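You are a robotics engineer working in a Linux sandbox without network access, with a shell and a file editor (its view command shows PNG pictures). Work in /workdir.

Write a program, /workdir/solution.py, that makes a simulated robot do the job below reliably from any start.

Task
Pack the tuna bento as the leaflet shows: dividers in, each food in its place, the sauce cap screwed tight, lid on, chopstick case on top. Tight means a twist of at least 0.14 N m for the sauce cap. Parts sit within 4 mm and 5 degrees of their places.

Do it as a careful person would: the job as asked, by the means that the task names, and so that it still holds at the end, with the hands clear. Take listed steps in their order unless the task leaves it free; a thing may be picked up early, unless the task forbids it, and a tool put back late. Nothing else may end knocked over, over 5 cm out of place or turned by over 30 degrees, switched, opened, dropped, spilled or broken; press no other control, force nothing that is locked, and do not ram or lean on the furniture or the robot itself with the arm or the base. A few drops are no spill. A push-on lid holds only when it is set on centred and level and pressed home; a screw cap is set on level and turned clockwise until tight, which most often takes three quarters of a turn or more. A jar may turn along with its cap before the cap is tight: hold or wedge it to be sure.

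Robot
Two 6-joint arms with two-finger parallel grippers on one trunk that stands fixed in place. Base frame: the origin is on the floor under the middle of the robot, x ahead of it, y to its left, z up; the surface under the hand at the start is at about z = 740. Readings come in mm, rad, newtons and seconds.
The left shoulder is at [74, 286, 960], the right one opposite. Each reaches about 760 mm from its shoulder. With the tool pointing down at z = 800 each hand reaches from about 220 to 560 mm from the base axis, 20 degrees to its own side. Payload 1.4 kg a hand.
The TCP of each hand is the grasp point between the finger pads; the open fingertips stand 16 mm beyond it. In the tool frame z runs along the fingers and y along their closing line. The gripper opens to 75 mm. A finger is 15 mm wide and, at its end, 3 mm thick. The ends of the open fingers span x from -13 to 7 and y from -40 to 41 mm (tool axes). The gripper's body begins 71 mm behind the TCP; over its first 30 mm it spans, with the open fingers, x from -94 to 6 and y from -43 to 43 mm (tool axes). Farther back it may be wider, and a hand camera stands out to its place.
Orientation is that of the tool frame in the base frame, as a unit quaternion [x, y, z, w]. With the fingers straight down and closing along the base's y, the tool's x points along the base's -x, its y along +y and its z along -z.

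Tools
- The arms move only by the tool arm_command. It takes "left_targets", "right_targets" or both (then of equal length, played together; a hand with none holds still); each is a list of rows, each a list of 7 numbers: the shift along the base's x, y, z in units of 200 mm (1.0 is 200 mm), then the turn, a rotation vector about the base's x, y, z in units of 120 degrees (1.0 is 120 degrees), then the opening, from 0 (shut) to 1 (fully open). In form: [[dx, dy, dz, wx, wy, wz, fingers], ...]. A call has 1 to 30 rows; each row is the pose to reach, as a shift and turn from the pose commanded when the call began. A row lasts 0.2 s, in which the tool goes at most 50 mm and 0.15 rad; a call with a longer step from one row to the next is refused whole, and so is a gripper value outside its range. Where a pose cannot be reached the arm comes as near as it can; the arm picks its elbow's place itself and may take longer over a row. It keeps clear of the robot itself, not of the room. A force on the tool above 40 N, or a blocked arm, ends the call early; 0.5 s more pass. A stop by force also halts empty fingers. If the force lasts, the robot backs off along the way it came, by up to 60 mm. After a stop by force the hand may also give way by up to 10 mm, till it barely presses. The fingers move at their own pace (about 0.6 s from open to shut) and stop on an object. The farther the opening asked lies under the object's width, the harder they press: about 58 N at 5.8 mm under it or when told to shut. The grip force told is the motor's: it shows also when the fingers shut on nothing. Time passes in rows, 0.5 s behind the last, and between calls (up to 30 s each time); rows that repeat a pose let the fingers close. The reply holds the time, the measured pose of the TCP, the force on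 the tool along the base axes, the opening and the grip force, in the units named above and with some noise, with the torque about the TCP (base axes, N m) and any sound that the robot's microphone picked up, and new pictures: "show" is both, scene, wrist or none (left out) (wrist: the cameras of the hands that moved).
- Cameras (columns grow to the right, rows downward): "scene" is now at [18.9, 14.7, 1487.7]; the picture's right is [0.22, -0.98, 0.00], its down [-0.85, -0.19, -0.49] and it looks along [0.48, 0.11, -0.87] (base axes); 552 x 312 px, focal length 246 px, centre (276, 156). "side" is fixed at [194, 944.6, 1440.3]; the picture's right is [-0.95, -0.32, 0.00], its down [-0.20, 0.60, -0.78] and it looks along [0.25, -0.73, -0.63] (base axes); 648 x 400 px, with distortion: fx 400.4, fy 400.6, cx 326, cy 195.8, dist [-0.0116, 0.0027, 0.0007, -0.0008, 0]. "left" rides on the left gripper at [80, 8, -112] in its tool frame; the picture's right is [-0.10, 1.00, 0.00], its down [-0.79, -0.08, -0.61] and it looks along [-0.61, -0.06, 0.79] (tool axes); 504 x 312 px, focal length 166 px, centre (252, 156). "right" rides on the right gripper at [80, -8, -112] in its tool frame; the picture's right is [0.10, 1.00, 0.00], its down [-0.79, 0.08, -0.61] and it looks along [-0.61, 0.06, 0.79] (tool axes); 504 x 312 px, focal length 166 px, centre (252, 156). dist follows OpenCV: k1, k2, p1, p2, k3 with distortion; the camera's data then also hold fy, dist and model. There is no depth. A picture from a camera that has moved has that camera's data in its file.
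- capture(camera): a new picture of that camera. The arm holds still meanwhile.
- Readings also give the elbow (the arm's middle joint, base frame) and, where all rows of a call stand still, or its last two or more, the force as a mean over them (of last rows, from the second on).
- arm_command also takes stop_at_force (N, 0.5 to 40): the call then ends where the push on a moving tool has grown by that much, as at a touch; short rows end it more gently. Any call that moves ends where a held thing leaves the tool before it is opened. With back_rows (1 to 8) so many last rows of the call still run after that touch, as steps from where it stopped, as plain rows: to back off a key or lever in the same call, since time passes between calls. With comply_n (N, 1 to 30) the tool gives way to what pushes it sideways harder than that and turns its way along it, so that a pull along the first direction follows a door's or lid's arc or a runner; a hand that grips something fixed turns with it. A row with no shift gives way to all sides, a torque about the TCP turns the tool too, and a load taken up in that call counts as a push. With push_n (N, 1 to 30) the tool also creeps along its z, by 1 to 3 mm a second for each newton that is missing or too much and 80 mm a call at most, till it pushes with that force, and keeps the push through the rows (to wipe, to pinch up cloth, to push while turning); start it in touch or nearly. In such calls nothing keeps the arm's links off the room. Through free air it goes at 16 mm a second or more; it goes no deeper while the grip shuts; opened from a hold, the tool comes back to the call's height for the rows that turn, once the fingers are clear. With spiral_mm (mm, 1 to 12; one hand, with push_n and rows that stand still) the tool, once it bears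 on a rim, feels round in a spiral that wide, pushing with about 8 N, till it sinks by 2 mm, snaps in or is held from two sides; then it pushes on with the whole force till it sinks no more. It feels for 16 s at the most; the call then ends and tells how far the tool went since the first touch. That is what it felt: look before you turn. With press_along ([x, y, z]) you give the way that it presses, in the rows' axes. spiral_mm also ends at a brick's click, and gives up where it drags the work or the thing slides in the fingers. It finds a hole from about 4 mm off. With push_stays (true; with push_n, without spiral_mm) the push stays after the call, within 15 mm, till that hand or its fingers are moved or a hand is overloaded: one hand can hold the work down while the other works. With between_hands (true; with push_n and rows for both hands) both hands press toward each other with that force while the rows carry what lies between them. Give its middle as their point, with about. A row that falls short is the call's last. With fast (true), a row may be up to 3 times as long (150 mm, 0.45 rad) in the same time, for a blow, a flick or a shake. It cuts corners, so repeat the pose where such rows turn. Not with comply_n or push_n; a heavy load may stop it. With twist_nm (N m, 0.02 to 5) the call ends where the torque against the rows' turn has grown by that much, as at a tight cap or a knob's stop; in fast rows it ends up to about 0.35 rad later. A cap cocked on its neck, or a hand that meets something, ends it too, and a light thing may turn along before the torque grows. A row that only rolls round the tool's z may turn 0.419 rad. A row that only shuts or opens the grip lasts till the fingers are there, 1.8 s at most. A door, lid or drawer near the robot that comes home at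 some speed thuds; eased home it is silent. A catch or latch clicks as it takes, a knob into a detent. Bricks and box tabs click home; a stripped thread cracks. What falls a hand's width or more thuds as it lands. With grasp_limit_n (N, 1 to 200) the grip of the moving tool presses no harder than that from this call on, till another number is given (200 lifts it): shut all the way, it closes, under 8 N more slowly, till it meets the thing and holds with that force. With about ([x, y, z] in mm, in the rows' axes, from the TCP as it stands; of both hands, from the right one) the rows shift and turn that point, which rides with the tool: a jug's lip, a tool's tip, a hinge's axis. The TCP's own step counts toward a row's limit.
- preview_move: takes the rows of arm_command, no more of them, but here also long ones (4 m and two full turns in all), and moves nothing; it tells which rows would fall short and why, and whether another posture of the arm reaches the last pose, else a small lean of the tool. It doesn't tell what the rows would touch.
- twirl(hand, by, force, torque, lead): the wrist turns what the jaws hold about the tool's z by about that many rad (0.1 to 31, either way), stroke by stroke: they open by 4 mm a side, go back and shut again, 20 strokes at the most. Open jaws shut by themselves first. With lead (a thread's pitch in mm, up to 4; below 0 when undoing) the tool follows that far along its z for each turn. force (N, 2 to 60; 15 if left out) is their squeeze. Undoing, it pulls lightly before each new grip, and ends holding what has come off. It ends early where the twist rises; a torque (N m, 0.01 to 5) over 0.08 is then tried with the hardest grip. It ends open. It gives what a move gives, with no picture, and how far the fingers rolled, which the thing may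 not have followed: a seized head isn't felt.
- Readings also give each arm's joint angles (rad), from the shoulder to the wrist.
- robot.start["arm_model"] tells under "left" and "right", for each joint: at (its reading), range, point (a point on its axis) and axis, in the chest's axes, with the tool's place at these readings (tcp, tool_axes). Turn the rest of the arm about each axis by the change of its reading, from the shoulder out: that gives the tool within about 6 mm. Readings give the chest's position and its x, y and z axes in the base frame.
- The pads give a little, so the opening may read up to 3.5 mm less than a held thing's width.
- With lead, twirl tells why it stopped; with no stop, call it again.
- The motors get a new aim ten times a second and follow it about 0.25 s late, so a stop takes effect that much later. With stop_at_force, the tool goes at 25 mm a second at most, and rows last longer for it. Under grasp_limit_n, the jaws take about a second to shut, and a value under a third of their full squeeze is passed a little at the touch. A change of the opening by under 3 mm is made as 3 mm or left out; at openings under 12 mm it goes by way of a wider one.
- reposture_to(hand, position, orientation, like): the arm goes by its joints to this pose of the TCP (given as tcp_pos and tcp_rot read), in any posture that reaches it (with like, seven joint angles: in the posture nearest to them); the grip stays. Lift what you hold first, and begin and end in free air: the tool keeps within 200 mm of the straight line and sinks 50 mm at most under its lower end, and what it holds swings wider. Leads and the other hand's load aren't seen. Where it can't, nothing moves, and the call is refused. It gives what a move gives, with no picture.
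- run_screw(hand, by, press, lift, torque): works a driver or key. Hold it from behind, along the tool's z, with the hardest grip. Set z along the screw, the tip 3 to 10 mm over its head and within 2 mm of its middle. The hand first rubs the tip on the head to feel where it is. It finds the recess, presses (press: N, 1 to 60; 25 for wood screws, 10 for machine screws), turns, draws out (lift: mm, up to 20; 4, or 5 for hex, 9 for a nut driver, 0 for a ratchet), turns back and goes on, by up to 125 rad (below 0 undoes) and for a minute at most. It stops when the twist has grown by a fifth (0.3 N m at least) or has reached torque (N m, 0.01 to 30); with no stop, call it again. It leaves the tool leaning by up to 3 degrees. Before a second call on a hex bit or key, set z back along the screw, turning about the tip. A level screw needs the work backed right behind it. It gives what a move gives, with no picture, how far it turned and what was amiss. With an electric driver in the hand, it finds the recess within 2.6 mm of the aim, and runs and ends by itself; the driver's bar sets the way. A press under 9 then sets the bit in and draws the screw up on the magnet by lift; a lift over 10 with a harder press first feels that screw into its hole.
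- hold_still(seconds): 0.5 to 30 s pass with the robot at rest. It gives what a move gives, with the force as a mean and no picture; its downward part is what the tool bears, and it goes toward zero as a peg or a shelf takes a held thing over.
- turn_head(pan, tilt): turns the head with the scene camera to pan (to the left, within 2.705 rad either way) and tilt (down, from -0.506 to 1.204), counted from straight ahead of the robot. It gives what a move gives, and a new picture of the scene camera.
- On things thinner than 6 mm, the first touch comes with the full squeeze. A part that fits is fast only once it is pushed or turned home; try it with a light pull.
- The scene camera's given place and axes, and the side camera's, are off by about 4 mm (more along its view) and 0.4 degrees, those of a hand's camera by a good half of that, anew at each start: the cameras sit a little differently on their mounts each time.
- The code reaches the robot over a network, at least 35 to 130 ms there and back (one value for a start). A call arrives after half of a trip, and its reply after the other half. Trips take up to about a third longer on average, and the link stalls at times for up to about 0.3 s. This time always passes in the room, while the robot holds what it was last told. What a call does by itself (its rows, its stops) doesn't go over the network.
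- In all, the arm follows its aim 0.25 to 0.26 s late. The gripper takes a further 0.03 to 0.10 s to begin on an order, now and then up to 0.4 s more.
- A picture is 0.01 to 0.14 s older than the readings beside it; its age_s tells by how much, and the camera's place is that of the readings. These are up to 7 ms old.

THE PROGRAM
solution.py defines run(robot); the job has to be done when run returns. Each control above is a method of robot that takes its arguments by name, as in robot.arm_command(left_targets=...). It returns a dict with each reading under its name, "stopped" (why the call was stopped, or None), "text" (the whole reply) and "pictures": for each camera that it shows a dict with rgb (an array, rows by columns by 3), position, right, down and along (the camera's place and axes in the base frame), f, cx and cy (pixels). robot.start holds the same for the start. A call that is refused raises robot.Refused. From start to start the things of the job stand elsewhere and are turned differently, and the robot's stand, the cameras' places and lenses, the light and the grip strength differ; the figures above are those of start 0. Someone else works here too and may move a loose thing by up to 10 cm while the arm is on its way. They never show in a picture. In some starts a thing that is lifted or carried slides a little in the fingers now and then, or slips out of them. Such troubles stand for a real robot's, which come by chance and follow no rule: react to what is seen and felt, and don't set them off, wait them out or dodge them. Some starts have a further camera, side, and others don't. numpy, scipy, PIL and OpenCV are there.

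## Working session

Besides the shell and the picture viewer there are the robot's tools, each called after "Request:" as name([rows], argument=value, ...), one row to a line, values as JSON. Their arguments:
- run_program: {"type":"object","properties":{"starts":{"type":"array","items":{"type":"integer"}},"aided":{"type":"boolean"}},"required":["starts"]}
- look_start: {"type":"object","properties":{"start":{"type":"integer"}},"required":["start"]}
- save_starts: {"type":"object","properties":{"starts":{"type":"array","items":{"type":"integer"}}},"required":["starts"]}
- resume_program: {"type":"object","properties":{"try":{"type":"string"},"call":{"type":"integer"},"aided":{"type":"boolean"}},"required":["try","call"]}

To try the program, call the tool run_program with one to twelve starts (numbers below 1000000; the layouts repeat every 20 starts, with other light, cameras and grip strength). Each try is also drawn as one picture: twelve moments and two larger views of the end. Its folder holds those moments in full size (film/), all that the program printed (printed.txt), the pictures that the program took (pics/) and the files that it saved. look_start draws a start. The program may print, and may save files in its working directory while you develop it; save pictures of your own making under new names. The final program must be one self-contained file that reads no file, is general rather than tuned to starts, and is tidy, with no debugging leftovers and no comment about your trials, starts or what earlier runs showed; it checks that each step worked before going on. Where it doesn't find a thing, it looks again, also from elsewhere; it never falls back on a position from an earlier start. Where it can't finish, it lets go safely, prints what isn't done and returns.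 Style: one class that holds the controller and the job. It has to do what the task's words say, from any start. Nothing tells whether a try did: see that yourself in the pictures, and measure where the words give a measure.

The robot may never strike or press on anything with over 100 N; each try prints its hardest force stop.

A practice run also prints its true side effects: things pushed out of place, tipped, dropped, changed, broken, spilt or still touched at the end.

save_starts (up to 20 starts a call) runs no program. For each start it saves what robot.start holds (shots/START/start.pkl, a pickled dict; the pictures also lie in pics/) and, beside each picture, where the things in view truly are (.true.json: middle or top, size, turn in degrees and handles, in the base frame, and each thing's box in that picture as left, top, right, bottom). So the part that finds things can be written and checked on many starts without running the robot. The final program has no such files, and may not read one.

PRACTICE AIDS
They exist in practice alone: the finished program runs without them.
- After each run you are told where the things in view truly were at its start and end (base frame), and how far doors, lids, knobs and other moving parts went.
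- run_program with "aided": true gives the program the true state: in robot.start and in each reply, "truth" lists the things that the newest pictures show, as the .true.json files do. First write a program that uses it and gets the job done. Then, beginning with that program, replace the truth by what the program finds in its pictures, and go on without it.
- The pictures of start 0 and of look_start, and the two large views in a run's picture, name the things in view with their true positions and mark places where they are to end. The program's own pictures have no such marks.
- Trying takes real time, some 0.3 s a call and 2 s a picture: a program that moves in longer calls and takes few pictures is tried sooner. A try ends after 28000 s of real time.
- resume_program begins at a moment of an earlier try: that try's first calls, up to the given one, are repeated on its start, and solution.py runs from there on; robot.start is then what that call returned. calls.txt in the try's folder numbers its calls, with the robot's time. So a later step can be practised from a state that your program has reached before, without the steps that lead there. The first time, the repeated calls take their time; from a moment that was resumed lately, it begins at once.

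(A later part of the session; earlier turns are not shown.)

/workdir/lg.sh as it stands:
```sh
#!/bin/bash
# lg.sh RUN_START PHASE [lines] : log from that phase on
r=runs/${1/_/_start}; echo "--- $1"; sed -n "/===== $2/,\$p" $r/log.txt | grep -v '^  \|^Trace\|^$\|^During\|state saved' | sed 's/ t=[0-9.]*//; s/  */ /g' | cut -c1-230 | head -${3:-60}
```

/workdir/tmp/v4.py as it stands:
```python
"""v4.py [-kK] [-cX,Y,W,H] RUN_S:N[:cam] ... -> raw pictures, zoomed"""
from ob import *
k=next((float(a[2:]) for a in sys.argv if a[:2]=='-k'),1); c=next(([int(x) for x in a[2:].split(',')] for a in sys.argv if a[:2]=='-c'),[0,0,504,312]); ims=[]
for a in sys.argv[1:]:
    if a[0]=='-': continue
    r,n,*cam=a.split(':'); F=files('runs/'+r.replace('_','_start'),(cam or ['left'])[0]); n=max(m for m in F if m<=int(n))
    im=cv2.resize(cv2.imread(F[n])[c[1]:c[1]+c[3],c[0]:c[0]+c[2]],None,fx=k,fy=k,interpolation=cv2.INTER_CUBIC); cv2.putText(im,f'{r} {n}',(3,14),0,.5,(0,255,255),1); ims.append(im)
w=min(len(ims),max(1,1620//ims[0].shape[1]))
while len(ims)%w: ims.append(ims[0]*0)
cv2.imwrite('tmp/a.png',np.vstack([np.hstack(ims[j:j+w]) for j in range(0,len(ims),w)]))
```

View /workdir/tmp/a.png

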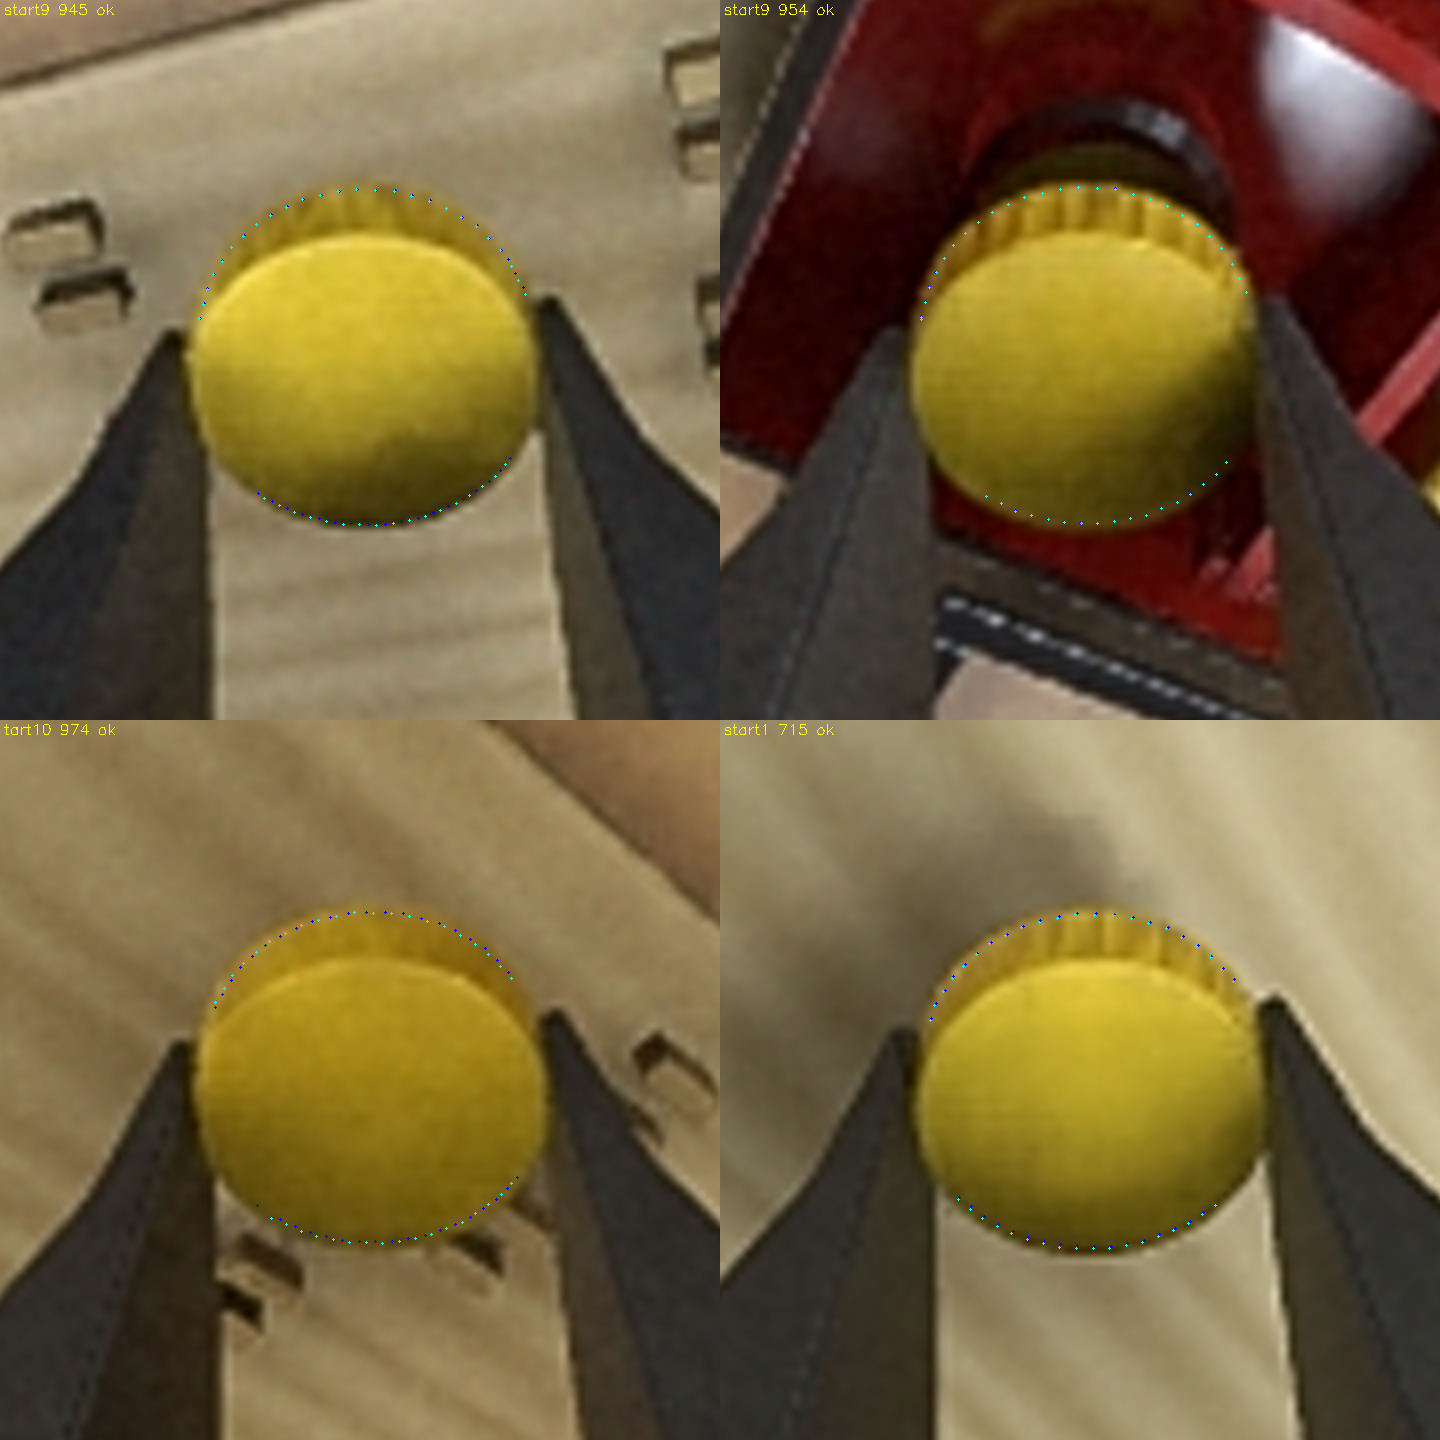

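```bash
cd /workdir && ./lg.sh 033_7 dividers 32 | cut -c1-190; ./lg.sh 033_6 survey 100 | grep -v "height\|see .* FAILED" | cut -c1-200 | sed -n '1,12p;28,80p'
```

```text
--- 033_7
[131] ===== dividers
[131] PICK long divider left [382.2 217.7 767.2] tilt 0 tool tilt 0 askew 0 open 25/5 cost 0.0/0.0 -> [497.9 264.8 776.9] yaw 90 tilt 0
[142] grasp miss [-0.1 -0.2 -0.6 0.1 -0.3 0.2] width 4.4 force 55.9
[168] height 21.4 [ 0. -0.4 21. 0.1 -0.2 -0. ] [-0.1 0.6 1.9]
[170] height 6.9 [ 0.1 -0.5 6.4 0. -0.2 0. ] [ 0.1 -0.1 2.2]
[172] height -0.8 [-0.1 -0.6 -0.9 -0.2 0. 0.1] [ 0.6 -0.2 9.6]
[174] height 0.4 [ 0. 0.2 0.3 -0. 0. 0.2] [-0.7 -0.6 -2.6]
[174] release [ 0. 0.2 0.3 -0. 0. 0.2] width 4.4 true [-1. 1. 0.] yaw 0 tilt 0
[176] PICK short divider left [305.3 217.4 767. ] tilt 0 tool tilt 0 askew 0 open 25/5 cost 0.0/0.0 -> [497.6 223.5 776.9] yaw -179 tilt 0
[188] grasp miss [-0. 0.2 -0.2 -0.2 0.1 -0. ] width 4.3 force 55.9
[198] height 22.3 [-0.4 0.1 21.9 -0.1 0.3 -0. ] [-0.1 -0.4 2.2]
[200] height 7.9 [-0.4 0.1 7.4 -0.1 0.3 0. ] [-0.2 -0.5 2.1]
[202] height -0.3 [-0.5 0.1 -0.7 -0.1 0.3 0.1] [ 2.5 -0.2 9.5]
[204] height 2.2 [-0. 0. 2.2 -0.1 0. 0.1] [-1.7 0.3 -2.7]
[204] release [-0. 0. 2.2 -0.1 0. 0.1] width 4.3 true [-0. -0. 2.] yaw 0 tilt 0
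[206] PICK short divider left [343.6 217.2 766.9] tilt 0 tool tilt 0 askew 0 open 25/5 cost 0.0/0.0 -> [496.4 303.9 777.1] yaw -179 tilt 0
[222] grasp miss [ 0.3 0.6 -0.1 -0.3 0.2 -0.1] width 4.3 force 56.2
[236] height 22.7 [-0.1 0.4 22.4 0.1 0.3 -0.1] [-0.2 0.6 2.1]
[238] height 6.5 [ 0.5 0.3 6.2 -0. -0.2 -0.1] [-1.2 0.4 1.6]
[240] height -0.5 [-0.1 0.2 -0.7 -0.1 -0.1 -0.2] [1. 0.5 9.3]
[242] height 0.4 [ 0.1 0.2 0.1 -0.1 -0.2 -0.1] [ 1.4 0.8 -3.1]
[242] release [ 0.1 0.2 0.1 -0.1 -0.2 -0.1] width 4.3 true [-1. -1. 0.] yaw 0 tilt 0
[244] ===== fan
[246] ===== tuna
[246] PICK tuna left [394.3 -68.1 758.1] tilt 0 tool tilt 16 askew 0 open 64/44 cost 0.6/1.3 -> [454.5 238. 768. ] yaw 91 tilt 0
[256] grasp miss [-0.3 -0.1 -0. 0.5 -0.4 0.3] width 42.5 force 4.2
[270] release [ 0.5 0.7 2. 0.3 -0.2 0. ] width 42.5 true [3. 0. 2.] yaw 0 tilt 1
[274] OFF tuna [ 2.9 0.9 -0. ] yaw 0.2 tilt 0.0 true [3. 0. 0.] yaw 1 tilt 0
[276] OFF tuna [2.9 0.7 0. ] yaw 0.2 tilt 0.0 true [3. 0. 0.] yaw 1 tilt 0
[276] PICK tuna left [454.1 242. 767.9] tilt 0 tool tilt 0 askew 0 open 52/44 cost 0.6/1.4 -> [454.8 239.1 767.9] yaw 91 tilt 0
[291] grasp miss [-0. 0.9 -0.3 -0. 0. -0.4] width 42.0 force 5.0
[292] arm_command {'stopped': 'stopped in row 7 (left hand): the held thing left the tool; the commanded pose is now the measured one'}
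--- 033_6
[0] ===== survey
[36] table views
[59] ===== box
[67] look for rice ball [689.9 24.9 754.5] 30 from 59 ok 1.34 1.17 0.37 tilt 0
[73] look for rice ball [ 664.2 -310.6 759.8] 30 from 67 ok 1.28 1.25 0.80 tilt 14
[77] look for roll [ 296.7 -267.5 756.1] 30 from 73 ok 1.23 1.18 1.14 tilt 90
[82] look for pot [287.2 101.1 758.3] 30 from 77 FAILED 
[88] look for pot [287.2 101.1 758.3] 140 from 82 FAILED 
[88] PICK lid left [623.7 498.1 759.9] tilt 0 tool tilt 31 askew 0 open 53/33 cost 0.7/2.6 -> [445.5 714.2 751. ] yaw 87 tilt 0
[96] grasp miss [ 0.7 1.2 0.1 -0.2 -0.1 -0. ] width 34.9 force 29.5
[112] PICK case left [516.8 311.1 759.1] tilt 0 tool tilt 0 askew 0 open 42/22 cost 0.0/1.4 -> [365.4 327.8 759. ] yaw 87 tilt 0
[272] PICK tuna right [496.8 -69.3 758. ] tilt 0 tool tilt 0 askew 0 open 42/22 cost 0.3/1.4 -> [352.2 -61.1 758. ] yaw -150 tilt 0
[280] grasp miss [ 0.4 -0.3 0.8 -0.2 -0.2 -0.3] width 21.0 force 5.6
[299] look for tuna [349.5 -62.8 758. ] 30 from 295 FAILED 0.19 0.00 0.00 tilt 180
[305] look for tuna [349.5 -62.8 758. ] 140 from 299 FAILED 0.29 0.26 0.00 tilt 90
[305] table views
[336] look for tuna [506.3 573. 758.3] 30 from 328 ok 0.83 0.61 0.54 tilt 90
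[336] PICK tuna left [505.9 574.9 750.7] tilt 90 tool tilt 16 askew 0 open 64/44 cost 2.2/3.3 -> [352.2 -61.1 761. ] yaw 0 tilt 90
placing the tuna: the tuna has to be taken another way
```

```bash
cd /workdir && cat src/27_find.py
```

```text
    # ------------------------------------------------------------ finding

    def in_box(self, points):
        if self.box.pose is None or self.box.holder:
            return np.zeros(points.shape[:-1], bool)
        local = (points[..., :2] - self.box.pose[:2, 3]) @ self.box.pose[:2, :2]
        return (abs(local) < self.box.shape.half[:2]).all(-1)

    def box_level(self):
        """The height at which things rest within the box's outline: on its floor, or on its lid."""
        return BOARD_Z + 27.5 + (FLOOR_Z if self.box.shape.lined else LID_Z - 1)

    def beyond_board(self, points):
        """How far these points lie outside the board's edge."""
        local = (points[..., :2] - self.board[:2, 3]) @ self.board[:2, :2]
        return (abs(local) - BOARD_HALF[:2]).max(-1)

    def outward(self, point):
        return unit(self.beyond_board(point + np.eye(3)) - self.beyond_board(point))

    def resting(self, thing, pose, height):
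        """The ways in which the thing may rest at about this place and turn: poses, each with its covariance."""
        sideways, yaw = 4 + thing.shape.half.max() / 30, min(0.2, 5 / thing.shape.half.max())
        at = lambda level: shift(z=level + height - pose[2, 3]) @ pose
        flat = lambda level, up, tilt: (at(level), self.spread(thing, pose, sideways, up, tilt, yaw))
        if self.board is None:
            return [flat(BOARD_Z, 3, 0.025)]
        if thing is not self.box and self.in_box(pose[:3, 3]):
            floor = self.box_level()
            return [flat(floor, 0.5, 0.01), flat(floor + 6, 5, 0.3), flat(floor + 24, 8, 0.3)]
        beyond = self.beyond_board(pose[:3, 3])
        if not thing.shape.small:
            corners = self.beyond_board(carry(pose, corner_points(thing.shape, 50)))
            if corners.max() < 0 or corners.min() > 10:
                return [flat(BOARD_Z if beyond < 0 else TABLE_Z, 0.5, 0.003)]
            return [flat(BOARD_Z - 1 if beyond < 0 else TABLE_Z + 3, 2, 0.025)]
        outward = self.outward(pose[:3, 3])
        reach = (corner_points(thing.shape) @ pose[:3, :3].T @ outward).max()
        ways = [flat(BOARD_Z, 0.7, 0.01)] * bool(beyond < 8) + [flat(TABLE_Z, 0.7, 0.01)] * bool(beyond > reach - 8)
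        edge, axis = shift(*(pose[:3, 3] - beyond * outward)[:2], BOARD_Z), np.cross([0, 0, 1], outward)
        for spans in ((1.25, 1.12), (1.65, 1.4)) * bool(-2 < beyond < reach + 16):
            leaning, steeper = (edge @ twist(np.r_[0, 0, 0, np.arcsin(min(10 / (span * reach), 0.8)) * axis])
                                @ shift(*(span - 1) * reach * outward - pose[:3, 3] + [0, 0, height]) @ pose
                                for span in spans)
            step = untwist(inv(leaning) @ steeper)
            ways.append((leaning, self.spread(thing, leaning, 3.5, 1, 0.02, yaw) + np.outer(step, step)))
        return ways

    def variants(self, thing, pose, count):
        """The ways in which the thing may rest at about this pose, on any of its sides, lying in so many directions."""
        place, ways = shift(*pose[:2, 3]) @ turn(2, np.arctan2(-pose[0, 1], pose[1, 1])), []
        for way, (rest, height) in enumerate(resting_turns(thing.kind, thing.tumbled)):
            if not way or thing.tumbled or self.beyond_board(pose[:3, 3]) > 0:
                directions = 1 if abs(rest[2, 2]) > 0.5 else 2 if thing.shape.period else count
                for yaw in np.arange(directions) * 2 * np.pi / directions:
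                    ways += self.resting(thing, place @ turn(2, yaw) @ rest, height)[:2 if way else None]
        return ways

    def rated(self, sights, thing, pose, cov):
        """The best pose near this one, with how much the views that show it best speak for it."""
        def clarity(view, to_camera, _):
            points = carry(to_camera @ pose, thing.shape.points[::8])
            return np.mean(look_up(view, project(view, points))[1] * (points[:, 2] > 30))**3 / norm(points.mean(0))

        fits, weights = [], np.array([clarity(*sight) for sight in sights])
        for k in np.argsort(-weights)[:min(3, (weights > 0.3 * weights.max()).sum())]:
            view, to_camera, blocks = sights[k]
            seen, area, share = search(view, thing.shape, to_camera @ pose, cov, blocks, self.rng)
            fits.append((weights[k], area, share, outline_share(view, thing.shape, seen, blocks), inv(to_camera) @ seen))
        if not fits:
            return SimpleNamespace(outline=0)
        weights, *figures, poses = (np.array(column) for column in zip(*fits))
        area, share, outline = np.average(figures, 1, weights)
        pose = poses[np.argmax(weights * figures[2] * figures[1])]
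        return SimpleNamespace(kind=thing.kind, pose=pose, cov=cov, share=share, outline=outline,
                               merit=area * share * outline * (0.8 if tilt_of(pose) > 1 else 1))

    def candidates(self, views, thing, region, count):
        """Where in the region (least x and y, greatest x and y) a thing of this kind may be, the likeliest first."""
        sights, found = [], []
        ground = np.stack(np.meshgrid(np.arange(*region[::2], CELL), np.arange(*region[1::2], CELL), BOARD_Z,
                                      indexing='ij'), -1)[:, :, 0]
        if thing.shape.small:
            ground[..., 2] += (TABLE_Z - BOARD_Z) * (self.beyond_board(ground) / 20).clip(0, 1)
        ground[self.in_box(ground), 2] = self.box_level()
        for view in views:
            camera = self.camera(view)
            into, half = blocks = self.blocks(camera, [thing])
            mask = (half[:, :2].min(1) < 50) | (not thing.shape.small)
            into, half = into[mask], half[mask]
            if self.leaflet:
                into, half = np.r_[into, [inv(self.leaflet[0]) @ camera]], np.r_[half, [self.leaflet[1]]]
            sights.append((covered(view, (into, half)), inv(camera), blocks))
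        for way, (rest, height) in enumerate(resting_turns(thing.kind, thing.tumbled)):
            top = ground + [0, 0, 2 * height - 4 if thing.shape.small else height]
            for match in matches(sights, thing.shape, rest, top, count):
                if not way or thing.tumbled or self.beyond_board(match[:3, 3]) > 0:
                    found += [self.rated(sights, thing, *each) for each in self.variants(thing, match, 2)]
        found = [each for each in found if each.outline > 0.3 and each.share * each.outline > 0.06]
        return sorted(found, key=lambda each: -each.merit)

    def identify(self, views, things, region):
        """Gives these things the free places that suit them best in the views; returns those that got none."""
        missing, found = list(things), []
        for thing in missing:
            if thing.pose is not None:
                rolled = bool(thing.kind in NARROW and tilt_of(self.where(thing)) > 1)
                thing.heading, thing.ambiguous = self.where(thing)[:3, 2 * rolled], thing.ambiguous or rolled
            thing.ambiguous = thing.ambiguous or thing.tumbled and thing.kind in NARROW
            thing.pose, thing.holder, thing.seated = None, None, False
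        for kind in sorted({thing.kind for thing in missing}):
            alike = [thing for thing in missing if thing.kind == kind]
            found += self.candidates(views, alike[0], region, len(alike) + 3)
        for each in sorted(found, key=lambda each: -each.merit):
            thing = next((thing for thing in missing if thing.kind == each.kind), None)
            if thing is not None:
                core = carry(each.pose, corner_points(thing.shape) * 0.5)
                if distances(core, self.solids(room=False)).min() > 0:
                    inside = thing is not self.box and self.in_box(each.pose[:3, 3])
                    flip = turn(2, thing.shape.period * (each.pose[:3, 0] @ thing.heading < 0))
                    axes = np.kron(np.eye(2), flip[:3, :3])
                    self.assume(thing, each.pose @ flip, axes.T @ each.cov @ axes, 'box' if inside else None)
                    self.noted(thing, each, found)
                    missing = [other for other in missing if other is not thing]
        return missing

    def noted(self, thing, each, found):
        pass

    def look_over(self, hand, points, heights, count):
        """Pictures that show these points from near by and from several sides."""
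        self.use(hand)
        arm, views = self.arms[hand], []
        tools, shows = self.outlooks(hand, points, heights)
        eyes = (tools @ CAMERA_MOUNT[hand])[:, :3, 3]
        rays, q = points - eyes[:, None], self.joints_for(hand, tools)
        worth = shows * np.minimum(160 / norm(rays, axis=2), 1) * (-4 * unit(rays)[..., 2] - 2.5).clip(0, 1)
        rays = unit(rays)
        for _ in range(3 * count):
            gain = lambda some: worth[some].sum(1) * (1 - 0.08 * abs(q[some] - arm.q).max(1))
            best = np.argsort(-gain(np.arange(len(q))))[:40]
            if len(views) == count or not worth[best].any():
                break
            blocks = self.blocks(without=[thing for thing in self.things if thing.shape.small])
            clear = self.clearance(tools[best], self.bulk(hand, 75)) > arm.margin
            worth[best] *= clear[:, None] * ~np.array([hidden(eye, points, blocks) for eye in eyes[best]])
            best = best[np.argmax(gain(best))]
            if worth[best].any() and self.travel(hand, q[best], 75):
                views.append(self.picture(hand))
                self.take_bearings(views[-1])
                worth *= np.where(worth[best] > 0, 0.6 * (1 - (rays * rays[best]).sum(2).clip(0)**6), 1)
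            worth[best] = 0
        return views

    def take_bearings(self, view):
        """Whatever large things the view shows keep the arm's errors known."""
        for thing in self.known():
            near = norm((self.where(thing) - self.camera(view))[:3, 3]) < (650 if thing is self.box else 330)
            if near and not (thing.shape.small or thing.doubtful or thing.holder) and self.shown(view, thing) > 0.5:
                self.observe(view, thing)

    def nearer_hand(self, point):
        return 'left' if point[1] > 0 else 'right'

    def look_for(self, thing, point, radius, count):
        """Looks for the thing within this radius of the point."""
        extent, low = (radius, 800) if thing.shape.small else (radius + 100, 890)
        spots = np.c_[tuple(grid(*(np.linspace(-0.7, 0.7, 4) * extent + point[k] for k in (0, 1)), [BOARD_Z + 25]))]
        views = self.look_over(self.nearer_hand(point), spots, (low, low + 60 + radius / 2), count)
        if not views or self.identify(views, [thing], np.r_[point[:2] - radius, point[:2] + radius]):
            return False
        ways = self.variants(thing, self.where(thing), 12)
        thing.doubtful, self.examined = not self.choose(views, thing, ways), thing
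        return not thing.doubtful

    def table_views(self, count):
        """Pictures of the whole working area, and that area's bounds."""
        x, y = self.board[:2, 3]
        region = np.array([x - 210, y - 560, x + 230, y + 680])
        spots = np.c_[tuple(grid(np.arange(*region[::2], 55), np.arange(*region[1::2], 55), [BOARD_Z + 15]))]
        sides = {'left': spots[:, 1] > y - 60, 'right': spots[:, 1] < y}
        return [view for hand in SIDE for view in self.look_over(hand, spots[sides[hand]], (900, 1010), count)], region

    def locate(self, thing, far=True):
        """Makes sure where a doubtful thing is: from near by, then round about, then all over the table."""
        if thing.holder in SIDE or thing.pose is not None and not thing.doubtful:
            return
        if far and any(self.held('left') is each for each in (self.box, self.lid)):
            self.unload('left')
        if thing.pose is not None:
            point = self.where(thing)[:3, 3]
            if thing.shape.small and self.look_for(thing, point, 30, 2):
                return
            if not self.look_for(thing, point, 140, 3):
                thing.pose = None
            elif not thing.shape.small:
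                return
        for _ in range(2):
            if thing.pose is None and far:
                views, region = self.table_views(5)
                self.identify(views, [thing], region)
            if thing.pose is not None and self.look_for(thing, self.where(thing)[:3, 3], 30, 2):
                return
            thing.pose, thing.tumbled = None, True
        raise RuntimeError(f'the {thing.kind} is not to be found')

    def survey(self):
        """Finds the box and the dividers' rack from the head, learns the arms' errors there, then finds the rest."""
        for hand in SIDE:
            self.park(hand)
        rack = SimpleNamespace(kind='rack', shape=SHAPES['rack'], tumbled=False)
        for pan, tilt in ((0.1, 1.05), (0.4, 0.95), (-0.2, 0.95), (0.1, 0.8)):
            views = [self.view_of('scene', self.robot.turn_head(pan=pan, tilt=tilt)['pictures']['scene'])]
            if not self.identify(views, [self.box], (200, -400, 800, 600)):
                racks = self.candidates(views, rack, (200, -400, 800, 600), 4)
                if racks:
                    break
        else:
            raise RuntimeError('the box and the dividers are not to be found')
        slot = shift(*racks[0].pose[:2, 3], BOARD_Z + 17) @ turn(2, wrap(yaw_of(racks[0].pose) + np.pi / 2, np.pi))
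        self.set_room(slot @ shift(38))
        pose = slot @ shift(38) @ turn(2, np.pi / 2)
        head_error = np.zeros((len(self.cov), 2))
        for thing, pose, yaw in ((self.dividers[0], pose, 0.02), (self.box, self.box.pose, 0.04)):
            pose = shift(*pose[:2, 3], BOARD_Z + thing.shape.half[2]) @ turn(2, yaw_of(pose))
            self.assume(thing, pose, self.spread(thing, pose, 4, 0.5, 0.003, yaw))
            head_error[thing.rows[:3]] = 8 * pose[:2, :3].T
        self.cov += head_error @ head_error.T
        for hand in SIDE:
            self.calibrate(hand)
            self.set_room(self.dividers[0].pose @ turn(2, -np.pi / 2))
            for divider, y in zip(self.dividers[1:], (38, 76)):
                pose = self.dividers[0].pose @ shift(y=y)
                self.assume(divider, pose, self.spread(divider, pose, 4, 0.5, 0.004, 0.015))
        views, region = self.table_views(5)
        self.set_room(self.dividers[0].pose @ turn(2, -np.pi / 2))
        self.identify(views, [self.lid, self.case], region)
        self.identify(views, [thing for thing in self.things if thing.shape.small], region)
        for thing in self.known([self.box] + self.dividers):
            thing.doubtful = self.beyond_board(thing.pose[:3, 3]) > -14
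            across = thing.pose[:3, 0] @ self.outward(thing.pose[:3, 3])
            if thing.kind == 'rice ball' and thing.doubtful and abs(across) > 0.45:
                self.assume(thing, *self.resting(thing, levelled(thing.shape, thing.pose)[0] @ turn(2, np.pi * (across < 0)), 14.5)[0])
                thing.ambiguous = True
```

```bash
cd /workdir && python tmp/v4.py -k1.06 033_6:82:left 033_6:88:left 033_6:287:right 033_6:295:right 033_6:299:right 033_6:305:right 033_6:336:left 033_6:343:left 033_6:40:left; sed -n 95,159p src/10_shapes.py; cat src/17_match.py
```

```text
    return shape([disc((0, -13, material), (16.3, -13, material), (17.5, 13, material), (0, 13, material))],
                 (17.5, 17.5, 13), 0)


def divider(x, y=0, top='lacquer'):
    return solid([(0, 0, 0, -17, top), (x, 2.5, 0, -17, 'lacquer side'), (x, 2.5, 0, 17, top), (0, 0, 0, 17, top)],
                 shift(y=y), traced=[2])


def open_box(*dividers):
    """The box, with the tops of the dividers (half x, half y, x) that stand in it."""
    rings = [(123.5, 88, 3, -27.5, 'black'), (123.5, 88, 3, 27.5, 'black'), (118.9, 83.5, 0, 27.5, 'red'),
             (118.9, 83.5, 0, -17.5, 'lining'), (0, 0, 0, -17.5, 'lining')]
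    ridges = [solid([(x, y, 0, 16, 'lining'), (x, y, 0, 16.5, 'ridge'), (0, 0, 0, 16.5, 'ridge')], shift(at), posts=slice(0))
              for x, y, at in dividers]
    return shape([solid(rings, traced=[2], posts=slice(0))] + ridges, (123.5, 88, 27.5), np.pi,
                 frame_boxes(123.5, 88, 4, -27.5, 27.5) + [((0, 0, -22.5), (123.5, 88, 5))], 900, True)


def lid(z=0.0):
    """The lid alone or, at its height z over the box's middle, the closed box."""
    rings = [(118.6, 83.1, 0, -11), (118.6, 83.1, 0, -5), (123.5, 88, 0, -5), (123.5, 88, 0, -1), (113.7, 78.2, 0, -1)]
    frame = solid([ring + ('black lacquer',) for ring in rings], shift(z=z), traced=[2, 3], posts=slice(0))
    rails = [((0, y, z + 5), (44.5, 1.8, 6)) for y in (-14.7, 14.7)]
    return shape([frame] + [block(x, y, 0, up, 'black lacquer', shift(*middle)) for middle, (x, y, up) in rails],
                 (123.5, 88, 27.5 if z else 11), np.pi, frame_boxes(123.5, 88, 10, -27.5 if z else -8, z - 1) + rails, 900,
                 panes=[((0, 0, z - 6), (118, 83, 5))], sharp=True)


def rice_ball():
    end = [(0, 0, 0, 24), (7, 6, 5, 24), (12, 11, 8, 22), (14.7, 13.7, 9.5, 18), (15.5, 14.5, 10, 12),
           (14.8, 13.8, 10, 5)]
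    rings = [(x, y, r, -z) for x, y, r, z in end] + end[::-1]
    return shape([solid([ring + ('black' if k == 5 else 'rice',) for k, ring in enumerate(rings)],
                        turn(0, np.pi / 2))], (15.5, 24, 14.5), np.pi, brim=4)


FLOOR_Z, LID_Z = -17.5, 32.5
SHAPES = {
    'box': open_box(),
    'divided box': open_box((117.5, 2.5, 0), (2.5, 82, -40.2), (2.5, 82, 40.2)),
    'lid': lid(),
    'closed box': lid(LID_Z),
    'long divider': shape([divider(117.5)], (117.5, 2.5, 17), np.pi),
    'short divider': shape([divider(82)], (82, 2.5, 17), np.pi),
    'rack': shape([divider(x, y, 'lacquer side') for x, y in ((117.5, 38), (82, 0), (82, -38))], (117.5, 40, 17),
                  2 * np.pi, count=900),
    'tuna': shape([solid([(0, 0, 0, -8, 'seared'), (11, 22, 2, -8, 'seared'), (11, 22, 2, 8, 'glazed fat'),
                          (7.5, 18.5, 0.5, 8, 'glazed flesh'), (0, 0, 0, 8, 'glazed flesh')])], (11, 22, 8), np.pi),
    'omelette': shape([block(13, 21, 5, 11, 'yellow', bevel=1.5)], (13, 21, 11), np.pi),
    'rice ball': rice_ball(),
    'roll': shape([disc((0, -12, 'black'), (16, -12, 'black'), (16, 12, 'white'), (5.5, 12, 'green'), (0, 12, 'green'))],
                  (16, 16, 12), 0),
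    'bean cup': cup('green'),
    'ginger cup': cup('pink'),
    'pot': shape([disc((0, -14.5, 'mirror'), (17.8, -14.5, 'mirror'), (17.8, 5, 'mirror'), (15.8, 14.5, 'mirror'),
                       posts=slice(2)),
                  disc((15.8, 8, 'mirror'), (15.8, 14.5, 'sauce'), (0, 14.5, 'sauce'))], (18, 18, 14.5), 0),
    'closed pot': shape([disc((0, -16.8, 'mirror'), (17.8, -16.8, 'mirror'), (17.8, 7.2, 'yellow'), (19.4, 7.2, 'yellow'),
                              (19.4, 16.8, 'yellow'), (0, 16.8, 'yellow'), traced=[1, 3, 4])], (19.4, 19.4, 16.8), 0),
    'cap': shape([block(19.4, 19.4, 19.4, 4.8, 'yellow')], (19.4, 19.4, 4.8), 0),
    'case': shape([block(100, 11, 2, 9, 'lacquer', bevel=1.5)], (100, 11, 9), np.pi, sharp=True),
}


def covered(view, blocks):
    """A copy of the view in which these blocks (camera frame) count as not seen."""
    rows, columns = view.free.shape
    v, u = grid(np.arange(2, rows, 4), np.arange(2, columns, 4))
    behind = hidden(np.zeros(3), 2e3 * np.c_[(np.c_[u, v] - view.centre) / view.f, np.ones(len(u))], blocks)
    behind = cv2.resize(behind.reshape(rows // 4, -1).astype(np.uint8), (columns, rows))
    return SimpleNamespace(**{**vars(view), 'free': view.free * (1 - behind)})


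def resting_turns(kind, tumbled):
    """The ways in which a thing may lie, upright first, each with the height of its middle.

    Things that look alike from above and below, or from all sides, have fewer ways that can be told apart.
    """
    shape = SHAPES[kind]
    x, y, z = shape.half
    ways = [(np.eye(4), z)]
    if shape.small and kind not in ('rice ball', 'omelette', 'cap'):
        ways += [(turn(1, np.pi / 2), x)] + [(turn(1, np.pi), z)] * (tumbled and kind != 'roll')
    if kind.endswith('divider') and tumbled:
        ways += [(turn(0, np.pi / 2), y)]
    return ways


def outline_share(view, shape, pose, blocks):
    """The share of the shape's edges that the picture shows at this pose (camera frame)."""
    _, pixels, normal, materials, crease = edge_points(view, shape, pose, blocks)
    if len(pixels) < 8:
        return 0.0
    return np.mean(find_edges(view, shape, pixels, normal, materials, crease, 2)[1] > 0)


def matches(sights, shape, rest, ground, count):
    """Places and yaws at which the shape's top, turned by `rest`, matches the pictures best.

    ground is a grid of points, CELL apart, at the height of that top.
    """
    cells, points = ground.shape[:2], ground.reshape(-1, 3).astype(np.float32)
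    upward = (shape.normal[shape.face] @ rest[2, :3]).clip(0)
    materials = np.unique(shape.material[shape.face[upward > 0.3]])
    maps, weights = np.zeros((len(materials), len(points)), np.float32), 1e-4
    for view, to_camera, _ in sights:
        seen = carry(to_camera.astype(np.float32), points)
        bins, free = look_up(view, project(view, seen))
        weight = free * (seen[:, 2] > 30) * (view.f / norm(seen, axis=1))**2 * (unit(seen) @ to_camera[:3, 2])**4
        maps, weights = maps + LIKENESS[materials[:, None], bins] * weight, weights + weight
    maps = ((maps - 1e-4) / weights).astype(np.float32).reshape(-1, *cells)
    maps -= np.array([cv2.GaussianBlur(each, (0, 0), 30 / CELL) for each in maps])
    reach = int(norm(shape.half) / CELL) + 1
    span = shape.period if rest[2, 2]**2 > 0.5 else 2 * np.pi
    best, best_yaw = np.full(cells, -np.inf), np.zeros(cells)
    for yaw in np.arange(0, span + 1e-3, min(0.5, 6 / shape.half.max())):
        spots = (carry(turn(2, yaw) @ rest, shape.points)[:, :2] / CELL).round().astype(int) + reach
        score = 0
        for material, likeness in zip(materials, maps):
            kernel = np.zeros((2 * reach + 1,) * 2, np.float32)
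            np.add.at(kernel, tuple(spots.T), upward * (shape.material[shape.face] == material) * shape.patch)
            score = score + cv2.filter2D(likeness, -1, kernel, borderType=cv2.BORDER_CONSTANT)
        best_yaw[score > best], best = yaw, np.maximum(best, score)
    found = []
    while len(found) < count and best.max() > 0:
        cell = np.unravel_index(best.argmax(), cells)
        found.append(shift(*ground[cell][:2]) @ turn(2, best_yaw[cell]) @ rest)
        best[norm(ground - ground[cell], axis=2) < 24] = 0
    return found
```

View /workdir/tmp/a.png

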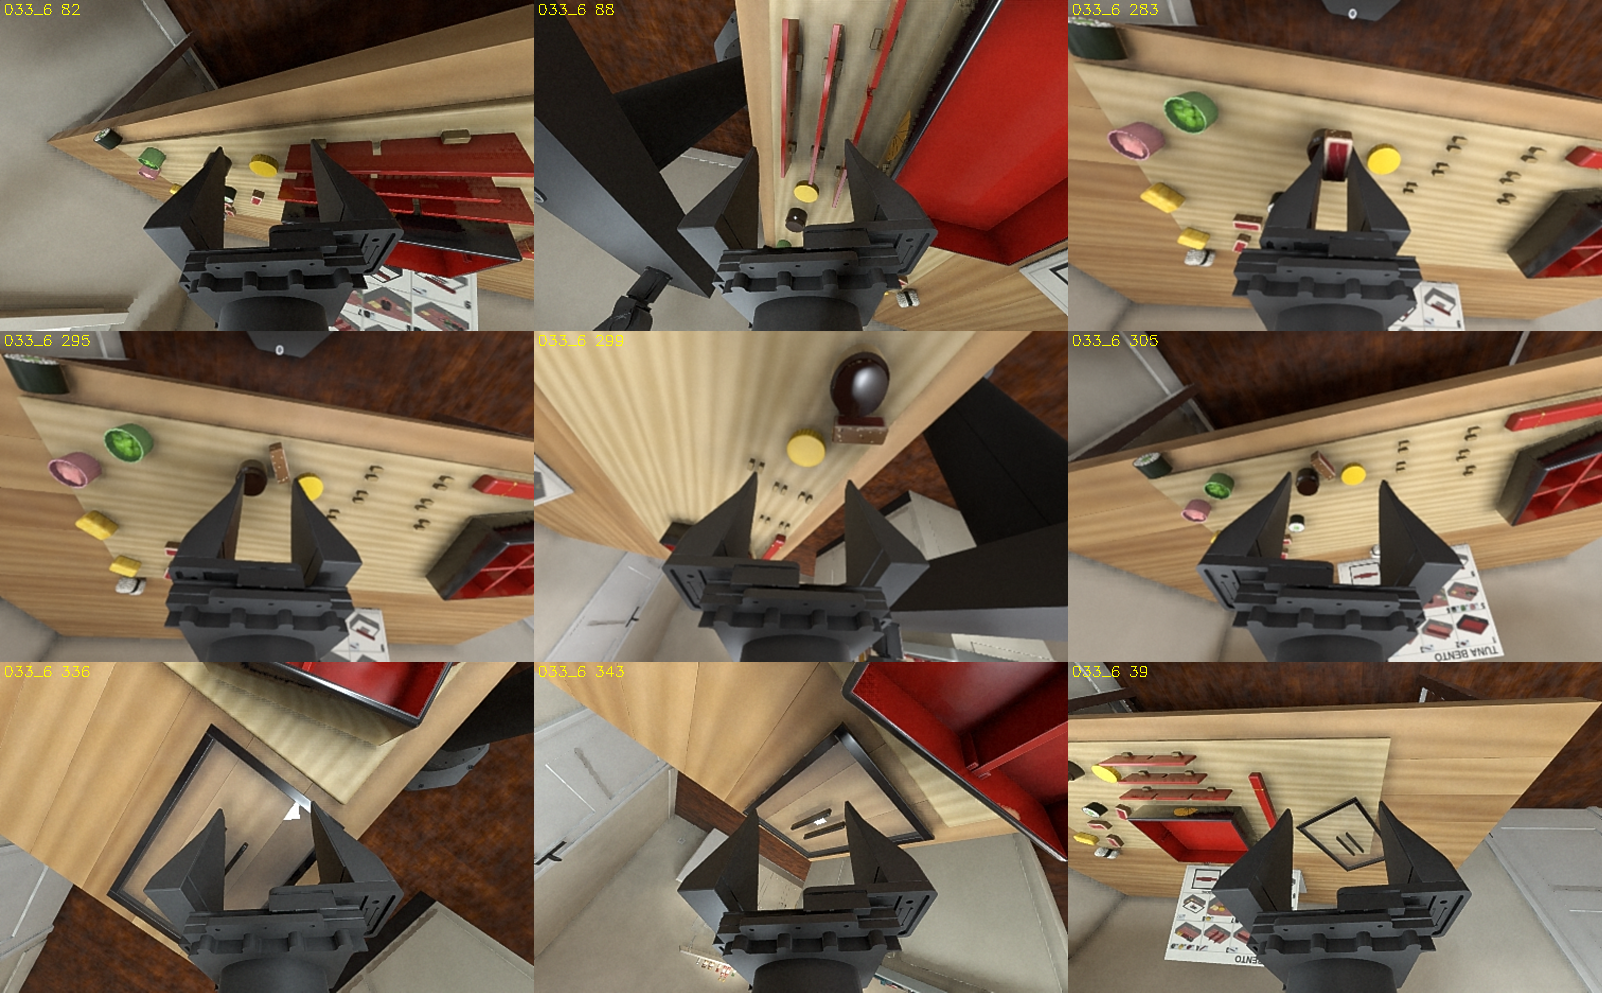

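```bash
cd /workdir && cp -r src src_ctx12 && cat tmp/off.py | head -60; sed -n '/^MATERIALS/,/^def search/p' src/15_vision.py; sed -n '/^def search/,/^def find_edges/p' src/15_vision.py; cat runs/033_start6/pics/295_right.json 2>/dev/null | head -c 600; ls runs/033_start6/pics | head -5
```

```text
import os; os.environ['OMP_NUM_THREADS']=os.environ['OPENBLAS_NUM_THREADS']='1'
import sys,pickle,glob,time; sys.path.insert(0,'/workdir')
from lib import *; import lib
from mont import grid as mgrid,up
np.set_printoptions(precision=2,suppress=True,linewidth=190)
NAME={'bento box':'box','seared tuna slice':'tuna','omelette slice':'omelette','cucumber roll':'roll','bento lid':'lid'}
def tpose(t): return shift(*t['centre'])@turn(2,t['yaw']*DEG)
def load(run):
    L=pickle.load(open(run+'/log.pkl','rb')); s=BentoPacker(SimpleNamespace(start=L[0]['r'])); tr={}
    for t in L[0]['r']['truth']: tr.setdefault(NAME.get(t['name'],t['name']),[]).append(t)
    return L,s,tr
def replay(L,s):
    for e in L[1:]:
        if 'left_tcp_pos' in e['r']: s.take_readings(e['r'])
        for c,p in (e['r'].get('pictures') or {}).items():
            v=s.view_of(c,p); v.rgb=p['rgb']; yield e['tag'],v
def draw(im,v,shape,M,k=1,col=(0,255,255)):
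    pts,px,n,_,_=edge_points(v,shape,M,(np.zeros((0,4,4)),np.zeros((0,3))))
    for p in px: cv2.circle(im,tuple(((p+.5)*k-.5).round().astype(int)),0 if k<4 else 1,col,-1)

def search(view, shape, pose, cov, blocks, rng, rounds=5, count=160):
    """The pose near this one (camera frame; cov in the shape's own) that the colours speak for most.

    Returns the pose, the agreeing area in square mm and the share of the visible area that agrees.
    """
    def rate(steps):
        return np.array(agreement(view, shape, pose @ twist(steps), blocks)) * (max(pose[2, 3], 30) / view.f)**2

    size = 4 * np.prod(np.sort(shape.half)[1:])
    root = np.linalg.cholesky(cov + 1e-10 * np.eye(6))
    mean, spread = np.zeros(6), 1.3 * np.eye(6)
    for _ in range(rounds):
        draws = np.vstack([mean, mean + rng.standard_normal((count, 6)) @ spread.T])
        merit = 40 * rate(draws @ root.T)[0] / size - (draws**2).sum(1) / 2
        best = draws[np.argsort(-merit)[:count // 10]]
        mean = np.average(best, 0, np.linspace(1, 0.1, len(best)))
        spread = np.linalg.cholesky(np.cov(best.T) + 0.1 * spread @ spread.T)
    area, cover = rate((root @ mean)[None])[:, 0]
    return pose @ twist(root @ mean), area, area / max(cover, 0.15 * size)


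def edge_points(view, shape, pose, blocks):
    """Points along the edges that show at this pose, their normals in the picture, and the faces on either side."""
    facing = ((inv(pose)[:3, 3] - shape.middle) * shape.normal).sum(1) > 0
    sides = np.where(facing[shape.sides[:, :1]], shape.sides, shape.sides[:, ::-1])
    crease = facing[sides[:, 1]] | shape.lined
    shows = facing[sides[:, 0]] & (~crease | (np.diff(shape.material[sides])[:, 0] != 0))
    length = np.cumsum(norm(shape.ends[:, 1] - shape.ends[:, 0], axis=1) * shows)
    count = int(np.clip(length[-1] / 2, 2, 240))
    along = (np.arange(count) + 0.5) / count * length[-1]
    edge = np.searchsorted(length, along)
    tangent = unit(shape.ends[edge, 1] - shape.ends[edge, 0])
    points = shape.ends[edge, 1] - tangent * (length[edge] - along)[:, None]
    seen = carry(pose, points)
    pixels = project(view, seen)
    normal = unit(project(view, carry(pose, points + tangent)) - pixels)[:, ::-1] * [1, -1]
    inward = project(view, carry(pose, points + unit(shape.middle[sides[edge, 0]] - points))) - pixels
    normal *= -np.sign((inward * normal).sum(1, keepdims=True))
    keep = look_up(view, pixels)[1] & (seen[:, 2] > 30) & ~hidden(np.zeros(3), seen, blocks)
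    keep &= ~behind_wall(shape, pose, points)
    return points[keep], pixels[keep], normal[keep], shape.material[sides[edge[keep]]], crease[edge[keep]]


def find_edges(view, shape, pixels, normal, materials, crease, reach, sharp=False):
000_left.json
000_left.png
000_right.json
000_right.png
000_scene.json
```

```bash
cd /workdir && sed -n '1,/^def search/p' src/15_vision.py; sed -n 1,60p src/10_shapes.py | grep -n "MATERIALS\|COLOURS" ; grep -n "MATERIALS =\|COLOURS" src/*.py | head; cat runs/033_start6/pics/$(ls runs/033_start6/pics | grep right.json | sed -n 5p) | head -c 700; ls shots | head -30 | tr '\n' ' '
```

```text
# ---------------------------------------------------------------- pictures

LEVELS = 44
CELL = 3.0
OPPONENT = np.array([[0.7, -0.7, 0], [0.4, 0.4, -0.8], [0.23, 0.23, 0.23]], np.float32)


def colour_features(rgb):
    total = rgb.sum(-1) + 30
    return 100 * np.stack([np.log(total / 480), (rgb[..., 0] - rgb[..., 1]) / total,
                           (rgb[..., 1] - rgb[..., 2]) / total], -1)


def colour_table():
    """For each material and colour bin: from 1 (looks like it) to -1 (looks like something else)."""
    level = (np.arange(LEVELS) + 0.5)**2 * 400 / LEVELS**2
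    features = colour_features(np.c_[tuple(grid(level, level, level))])
    fits = []
    for values in COLOURS.values():
        mean, spread, (ya, yb, ab) = np.reshape(values, (3, 3))
        cov = np.outer(spread, spread) * [[1, ya, yb], [ya, 1, ab], [yb, ab, 1]] + np.diag([0, 0.4, 0.4])
        away = features - mean
        fits.append(-4 * np.log1p((away @ inv(cov) * away).sum(1) / 5) - np.log(np.linalg.det(cov)) / 2)
    fits = np.array(fits)
    rivals = [np.delete(fits, k, 0).max(0).clip(-13) for k in range(len(fits))]
    table = np.clip((fits - rivals + 1.2) / 2.5, -1, 1).astype(np.float32)
    glossy = [table[[MATERIALS.index(name) for name in names]].max(0) for names in GLOSSY.values()]
    red, dark, glare = glossy[0], glossy[-2], np.minimum(glossy[-1], 0.1)
    return np.r_[table, glossy, [np.maximum(dark, glare), 0.6 * dark.clip(0), *[np.maximum(red, glare)] * 2]]


LIKENESS = colour_table()


def board_balance(pixels):
    """Gains that give the board its usual hue, from pixels most of which show it; None if they are too few."""
    pixels = pixels[(pixels[:, 1] > 50) & (pixels[:, 0] < 252)] + 1.0
    hue = pixels / pixels[:, 1:2] / [1.105, 1, 0.765]
    hue = hue[(abs(hue[:, 0] - 1) < 0.2) & (abs(hue[:, 2] - 1) < 0.25)]
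    if len(hue) < 150:
        return None
    return 1 / np.median(hue[hue[:, 0] < np.quantile(hue[:, 0], 0.25) + 0.04], 0)


def make_view(picture):
    pose = shift(*picture['position'])
    pose[:3, :3] = Rotation.from_matrix(np.c_[picture['right'], picture['down'], picture['along']]).as_matrix()
    return SimpleNamespace(pose=pose, hand=None, f=picture['f'], centre=np.array([picture['cx'], picture['cy']]) - 0.5,
                           bins=picture['rgb'].reshape(-1, 3), free=np.ones(picture['rgb'].shape[:2], np.uint8))


def develop(view, rgb, gains):
    """Evens out light and colour cast, and sorts the pixels into colour bins."""
    rgb = rgb.astype(np.float32) * (gains * 105 / rgb.mean()).astype(np.float32)
    level = np.minimum(np.sqrt(cv2.GaussianBlur(rgb, (0, 0), 0.5) / 400) * LEVELS, LEVELS - 1).astype(np.int32)
    view.bins = level.reshape(-1, 3) @ np.array([LEVELS**2, LEVELS, 1], np.int32)
    view.colour = cv2.GaussianBlur(rgb @ OPPONENT.T, (0, 0), 0.6)


def project(view, points):
    """Pixels of points given in the camera's frame."""
    return points[..., :2] / np.maximum(points[..., 2:], 1) * view.f + view.centre


def look_up(view, pixels):
    """Colour bins at these pixels, and whether the pixels show the room rather than the hand."""
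    rows, columns = view.free.shape
    u, v = np.moveaxis((pixels + 0.5).astype(np.int32), -1, 0)
    inside = (u > 0) & (u < columns - 1) & (v > 0) & (v < rows - 1)
    index = np.where(inside, v * columns + u, 0)
    return view.bins[index], inside & (view.free.ravel()[index] > 0)


def mask_hand(view, opening):
    """Marks the pixels that the view's own fingers and gripper cover."""
    to_camera = inv(CAMERA_MOUNT[view.hand])
    parts = [finger[(finger[:, 2] <= top) & (finger[:, 2] >= top - 30)]
             for finger in finger_points(opening, 6) for top in (16, -2, -26, -44)]
    for part in parts + [np.c_[tuple(grid([-94, 8], [-48, 48], [-69, -101]))]]:
        hull = cv2.convexHull(project(view, carry(to_camera, part)).round().astype(np.int32))
        cv2.fillConvexPoly(view.free, hull, 0)
        cv2.polylines(view.free, [hull], True, 0, 7)


def hidden(eye, points, blocks):
    """Which points lie behind one of the blocks, which are (inverse poses, half sizes)."""
    into, half = blocks
    if not len(half):
        return np.zeros(len(points), bool)
    start = carry(into, eye[None])
    ray = carry(into, points) - start + 1e-9
    enter, leave = (-np.sign(ray) * half[:, None] - start) / ray, (np.sign(ray) * half[:, None] - start) / ray
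    enter, leave = enter.max(-1), leave.min(-1)
    return ((enter < leave) & (enter > 0) & (enter < 1 - 2.5 / norm(ray, axis=-1))).any(0)


def behind_wall(shape, pose, points):
    """Which of a lined shape's points its own walls hide."""
    walls = shape.boxes[:None if shape.lined else 0]
    return hidden(inv(pose)[:3, 3], points, (shift(*-walls[:, 0].T), walls[:, 1] - 1))


def agreement(view, shape, poses, blocks):
    """How many pixels speak for each pose less those against it, and how many pixels the shape covers in view.

    poses and blocks are in the camera's frame; what is hidden is judged at the first pose.
    """
    points = carry(poses[0], shape.points)
    keep = (shape.normal[shape.face] @ poses[0, :3, :3].T * unit(points)).sum(1) < 0.45
    keep[keep] = ~hidden(np.zeros(3), points[keep], blocks)
    keep &= ~behind_wall(shape, poses[0], shape.points)
    poses, face = poses.astype(np.float32), shape.face[keep]
    points = carry(poses, shape.points[keep].astype(np.float32))
    normals = shape.normal[face].astype(np.float32) @ np.swapaxes(poses[:, :3, :3], 1, 2)
    bins, seen = look_up(view, project(view, points))
    cover = np.maximum(-np.einsum('pnk,pnk->pn', normals, points), 0) / np.maximum(points[..., 2], 30)**3
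    cover = cover * (seen & (points[..., 2] > 30)) * shape.patch * view.f**2
    return (cover * LIKENESS[shape.material[face], bins]).sum(1), cover.sum(1)


def search(view, shape, pose, cov, blocks, rng, rounds=5, count=160):
5:COLOURS = {
26:MATERIALS = list(COLOURS) + list(GLOSSY) + ['sauce', 'mirror', 'lining', 'ridge']
52:                           material=np.repeat([MATERIALS.index(ring[4]) for ring in rings[:-1]], 28))
src/10_shapes.py:5:COLOURS = {
src/10_shapes.py:26:MATERIALS = list(COLOURS) + list(GLOSSY) + ['sauce', 'mirror', 'lining', 'ridge']
src/15_vision.py:19:    for values in COLOURS.values():
{"position": [486.2, -169.6, 1028.6], "right": [-0.6783, 0.7322, 0.0618], "down": [0.1294, 0.0362, 0.9909], "along": [0.7233, 0.6801, -0.1193], "f": 166.2, "cx": 252.0, "cy": 156.0, "age_s": 0.016}0 1 10 11 12 13 14 15 16 17 18 19 2 3 4 5 6 7 8 9 
```

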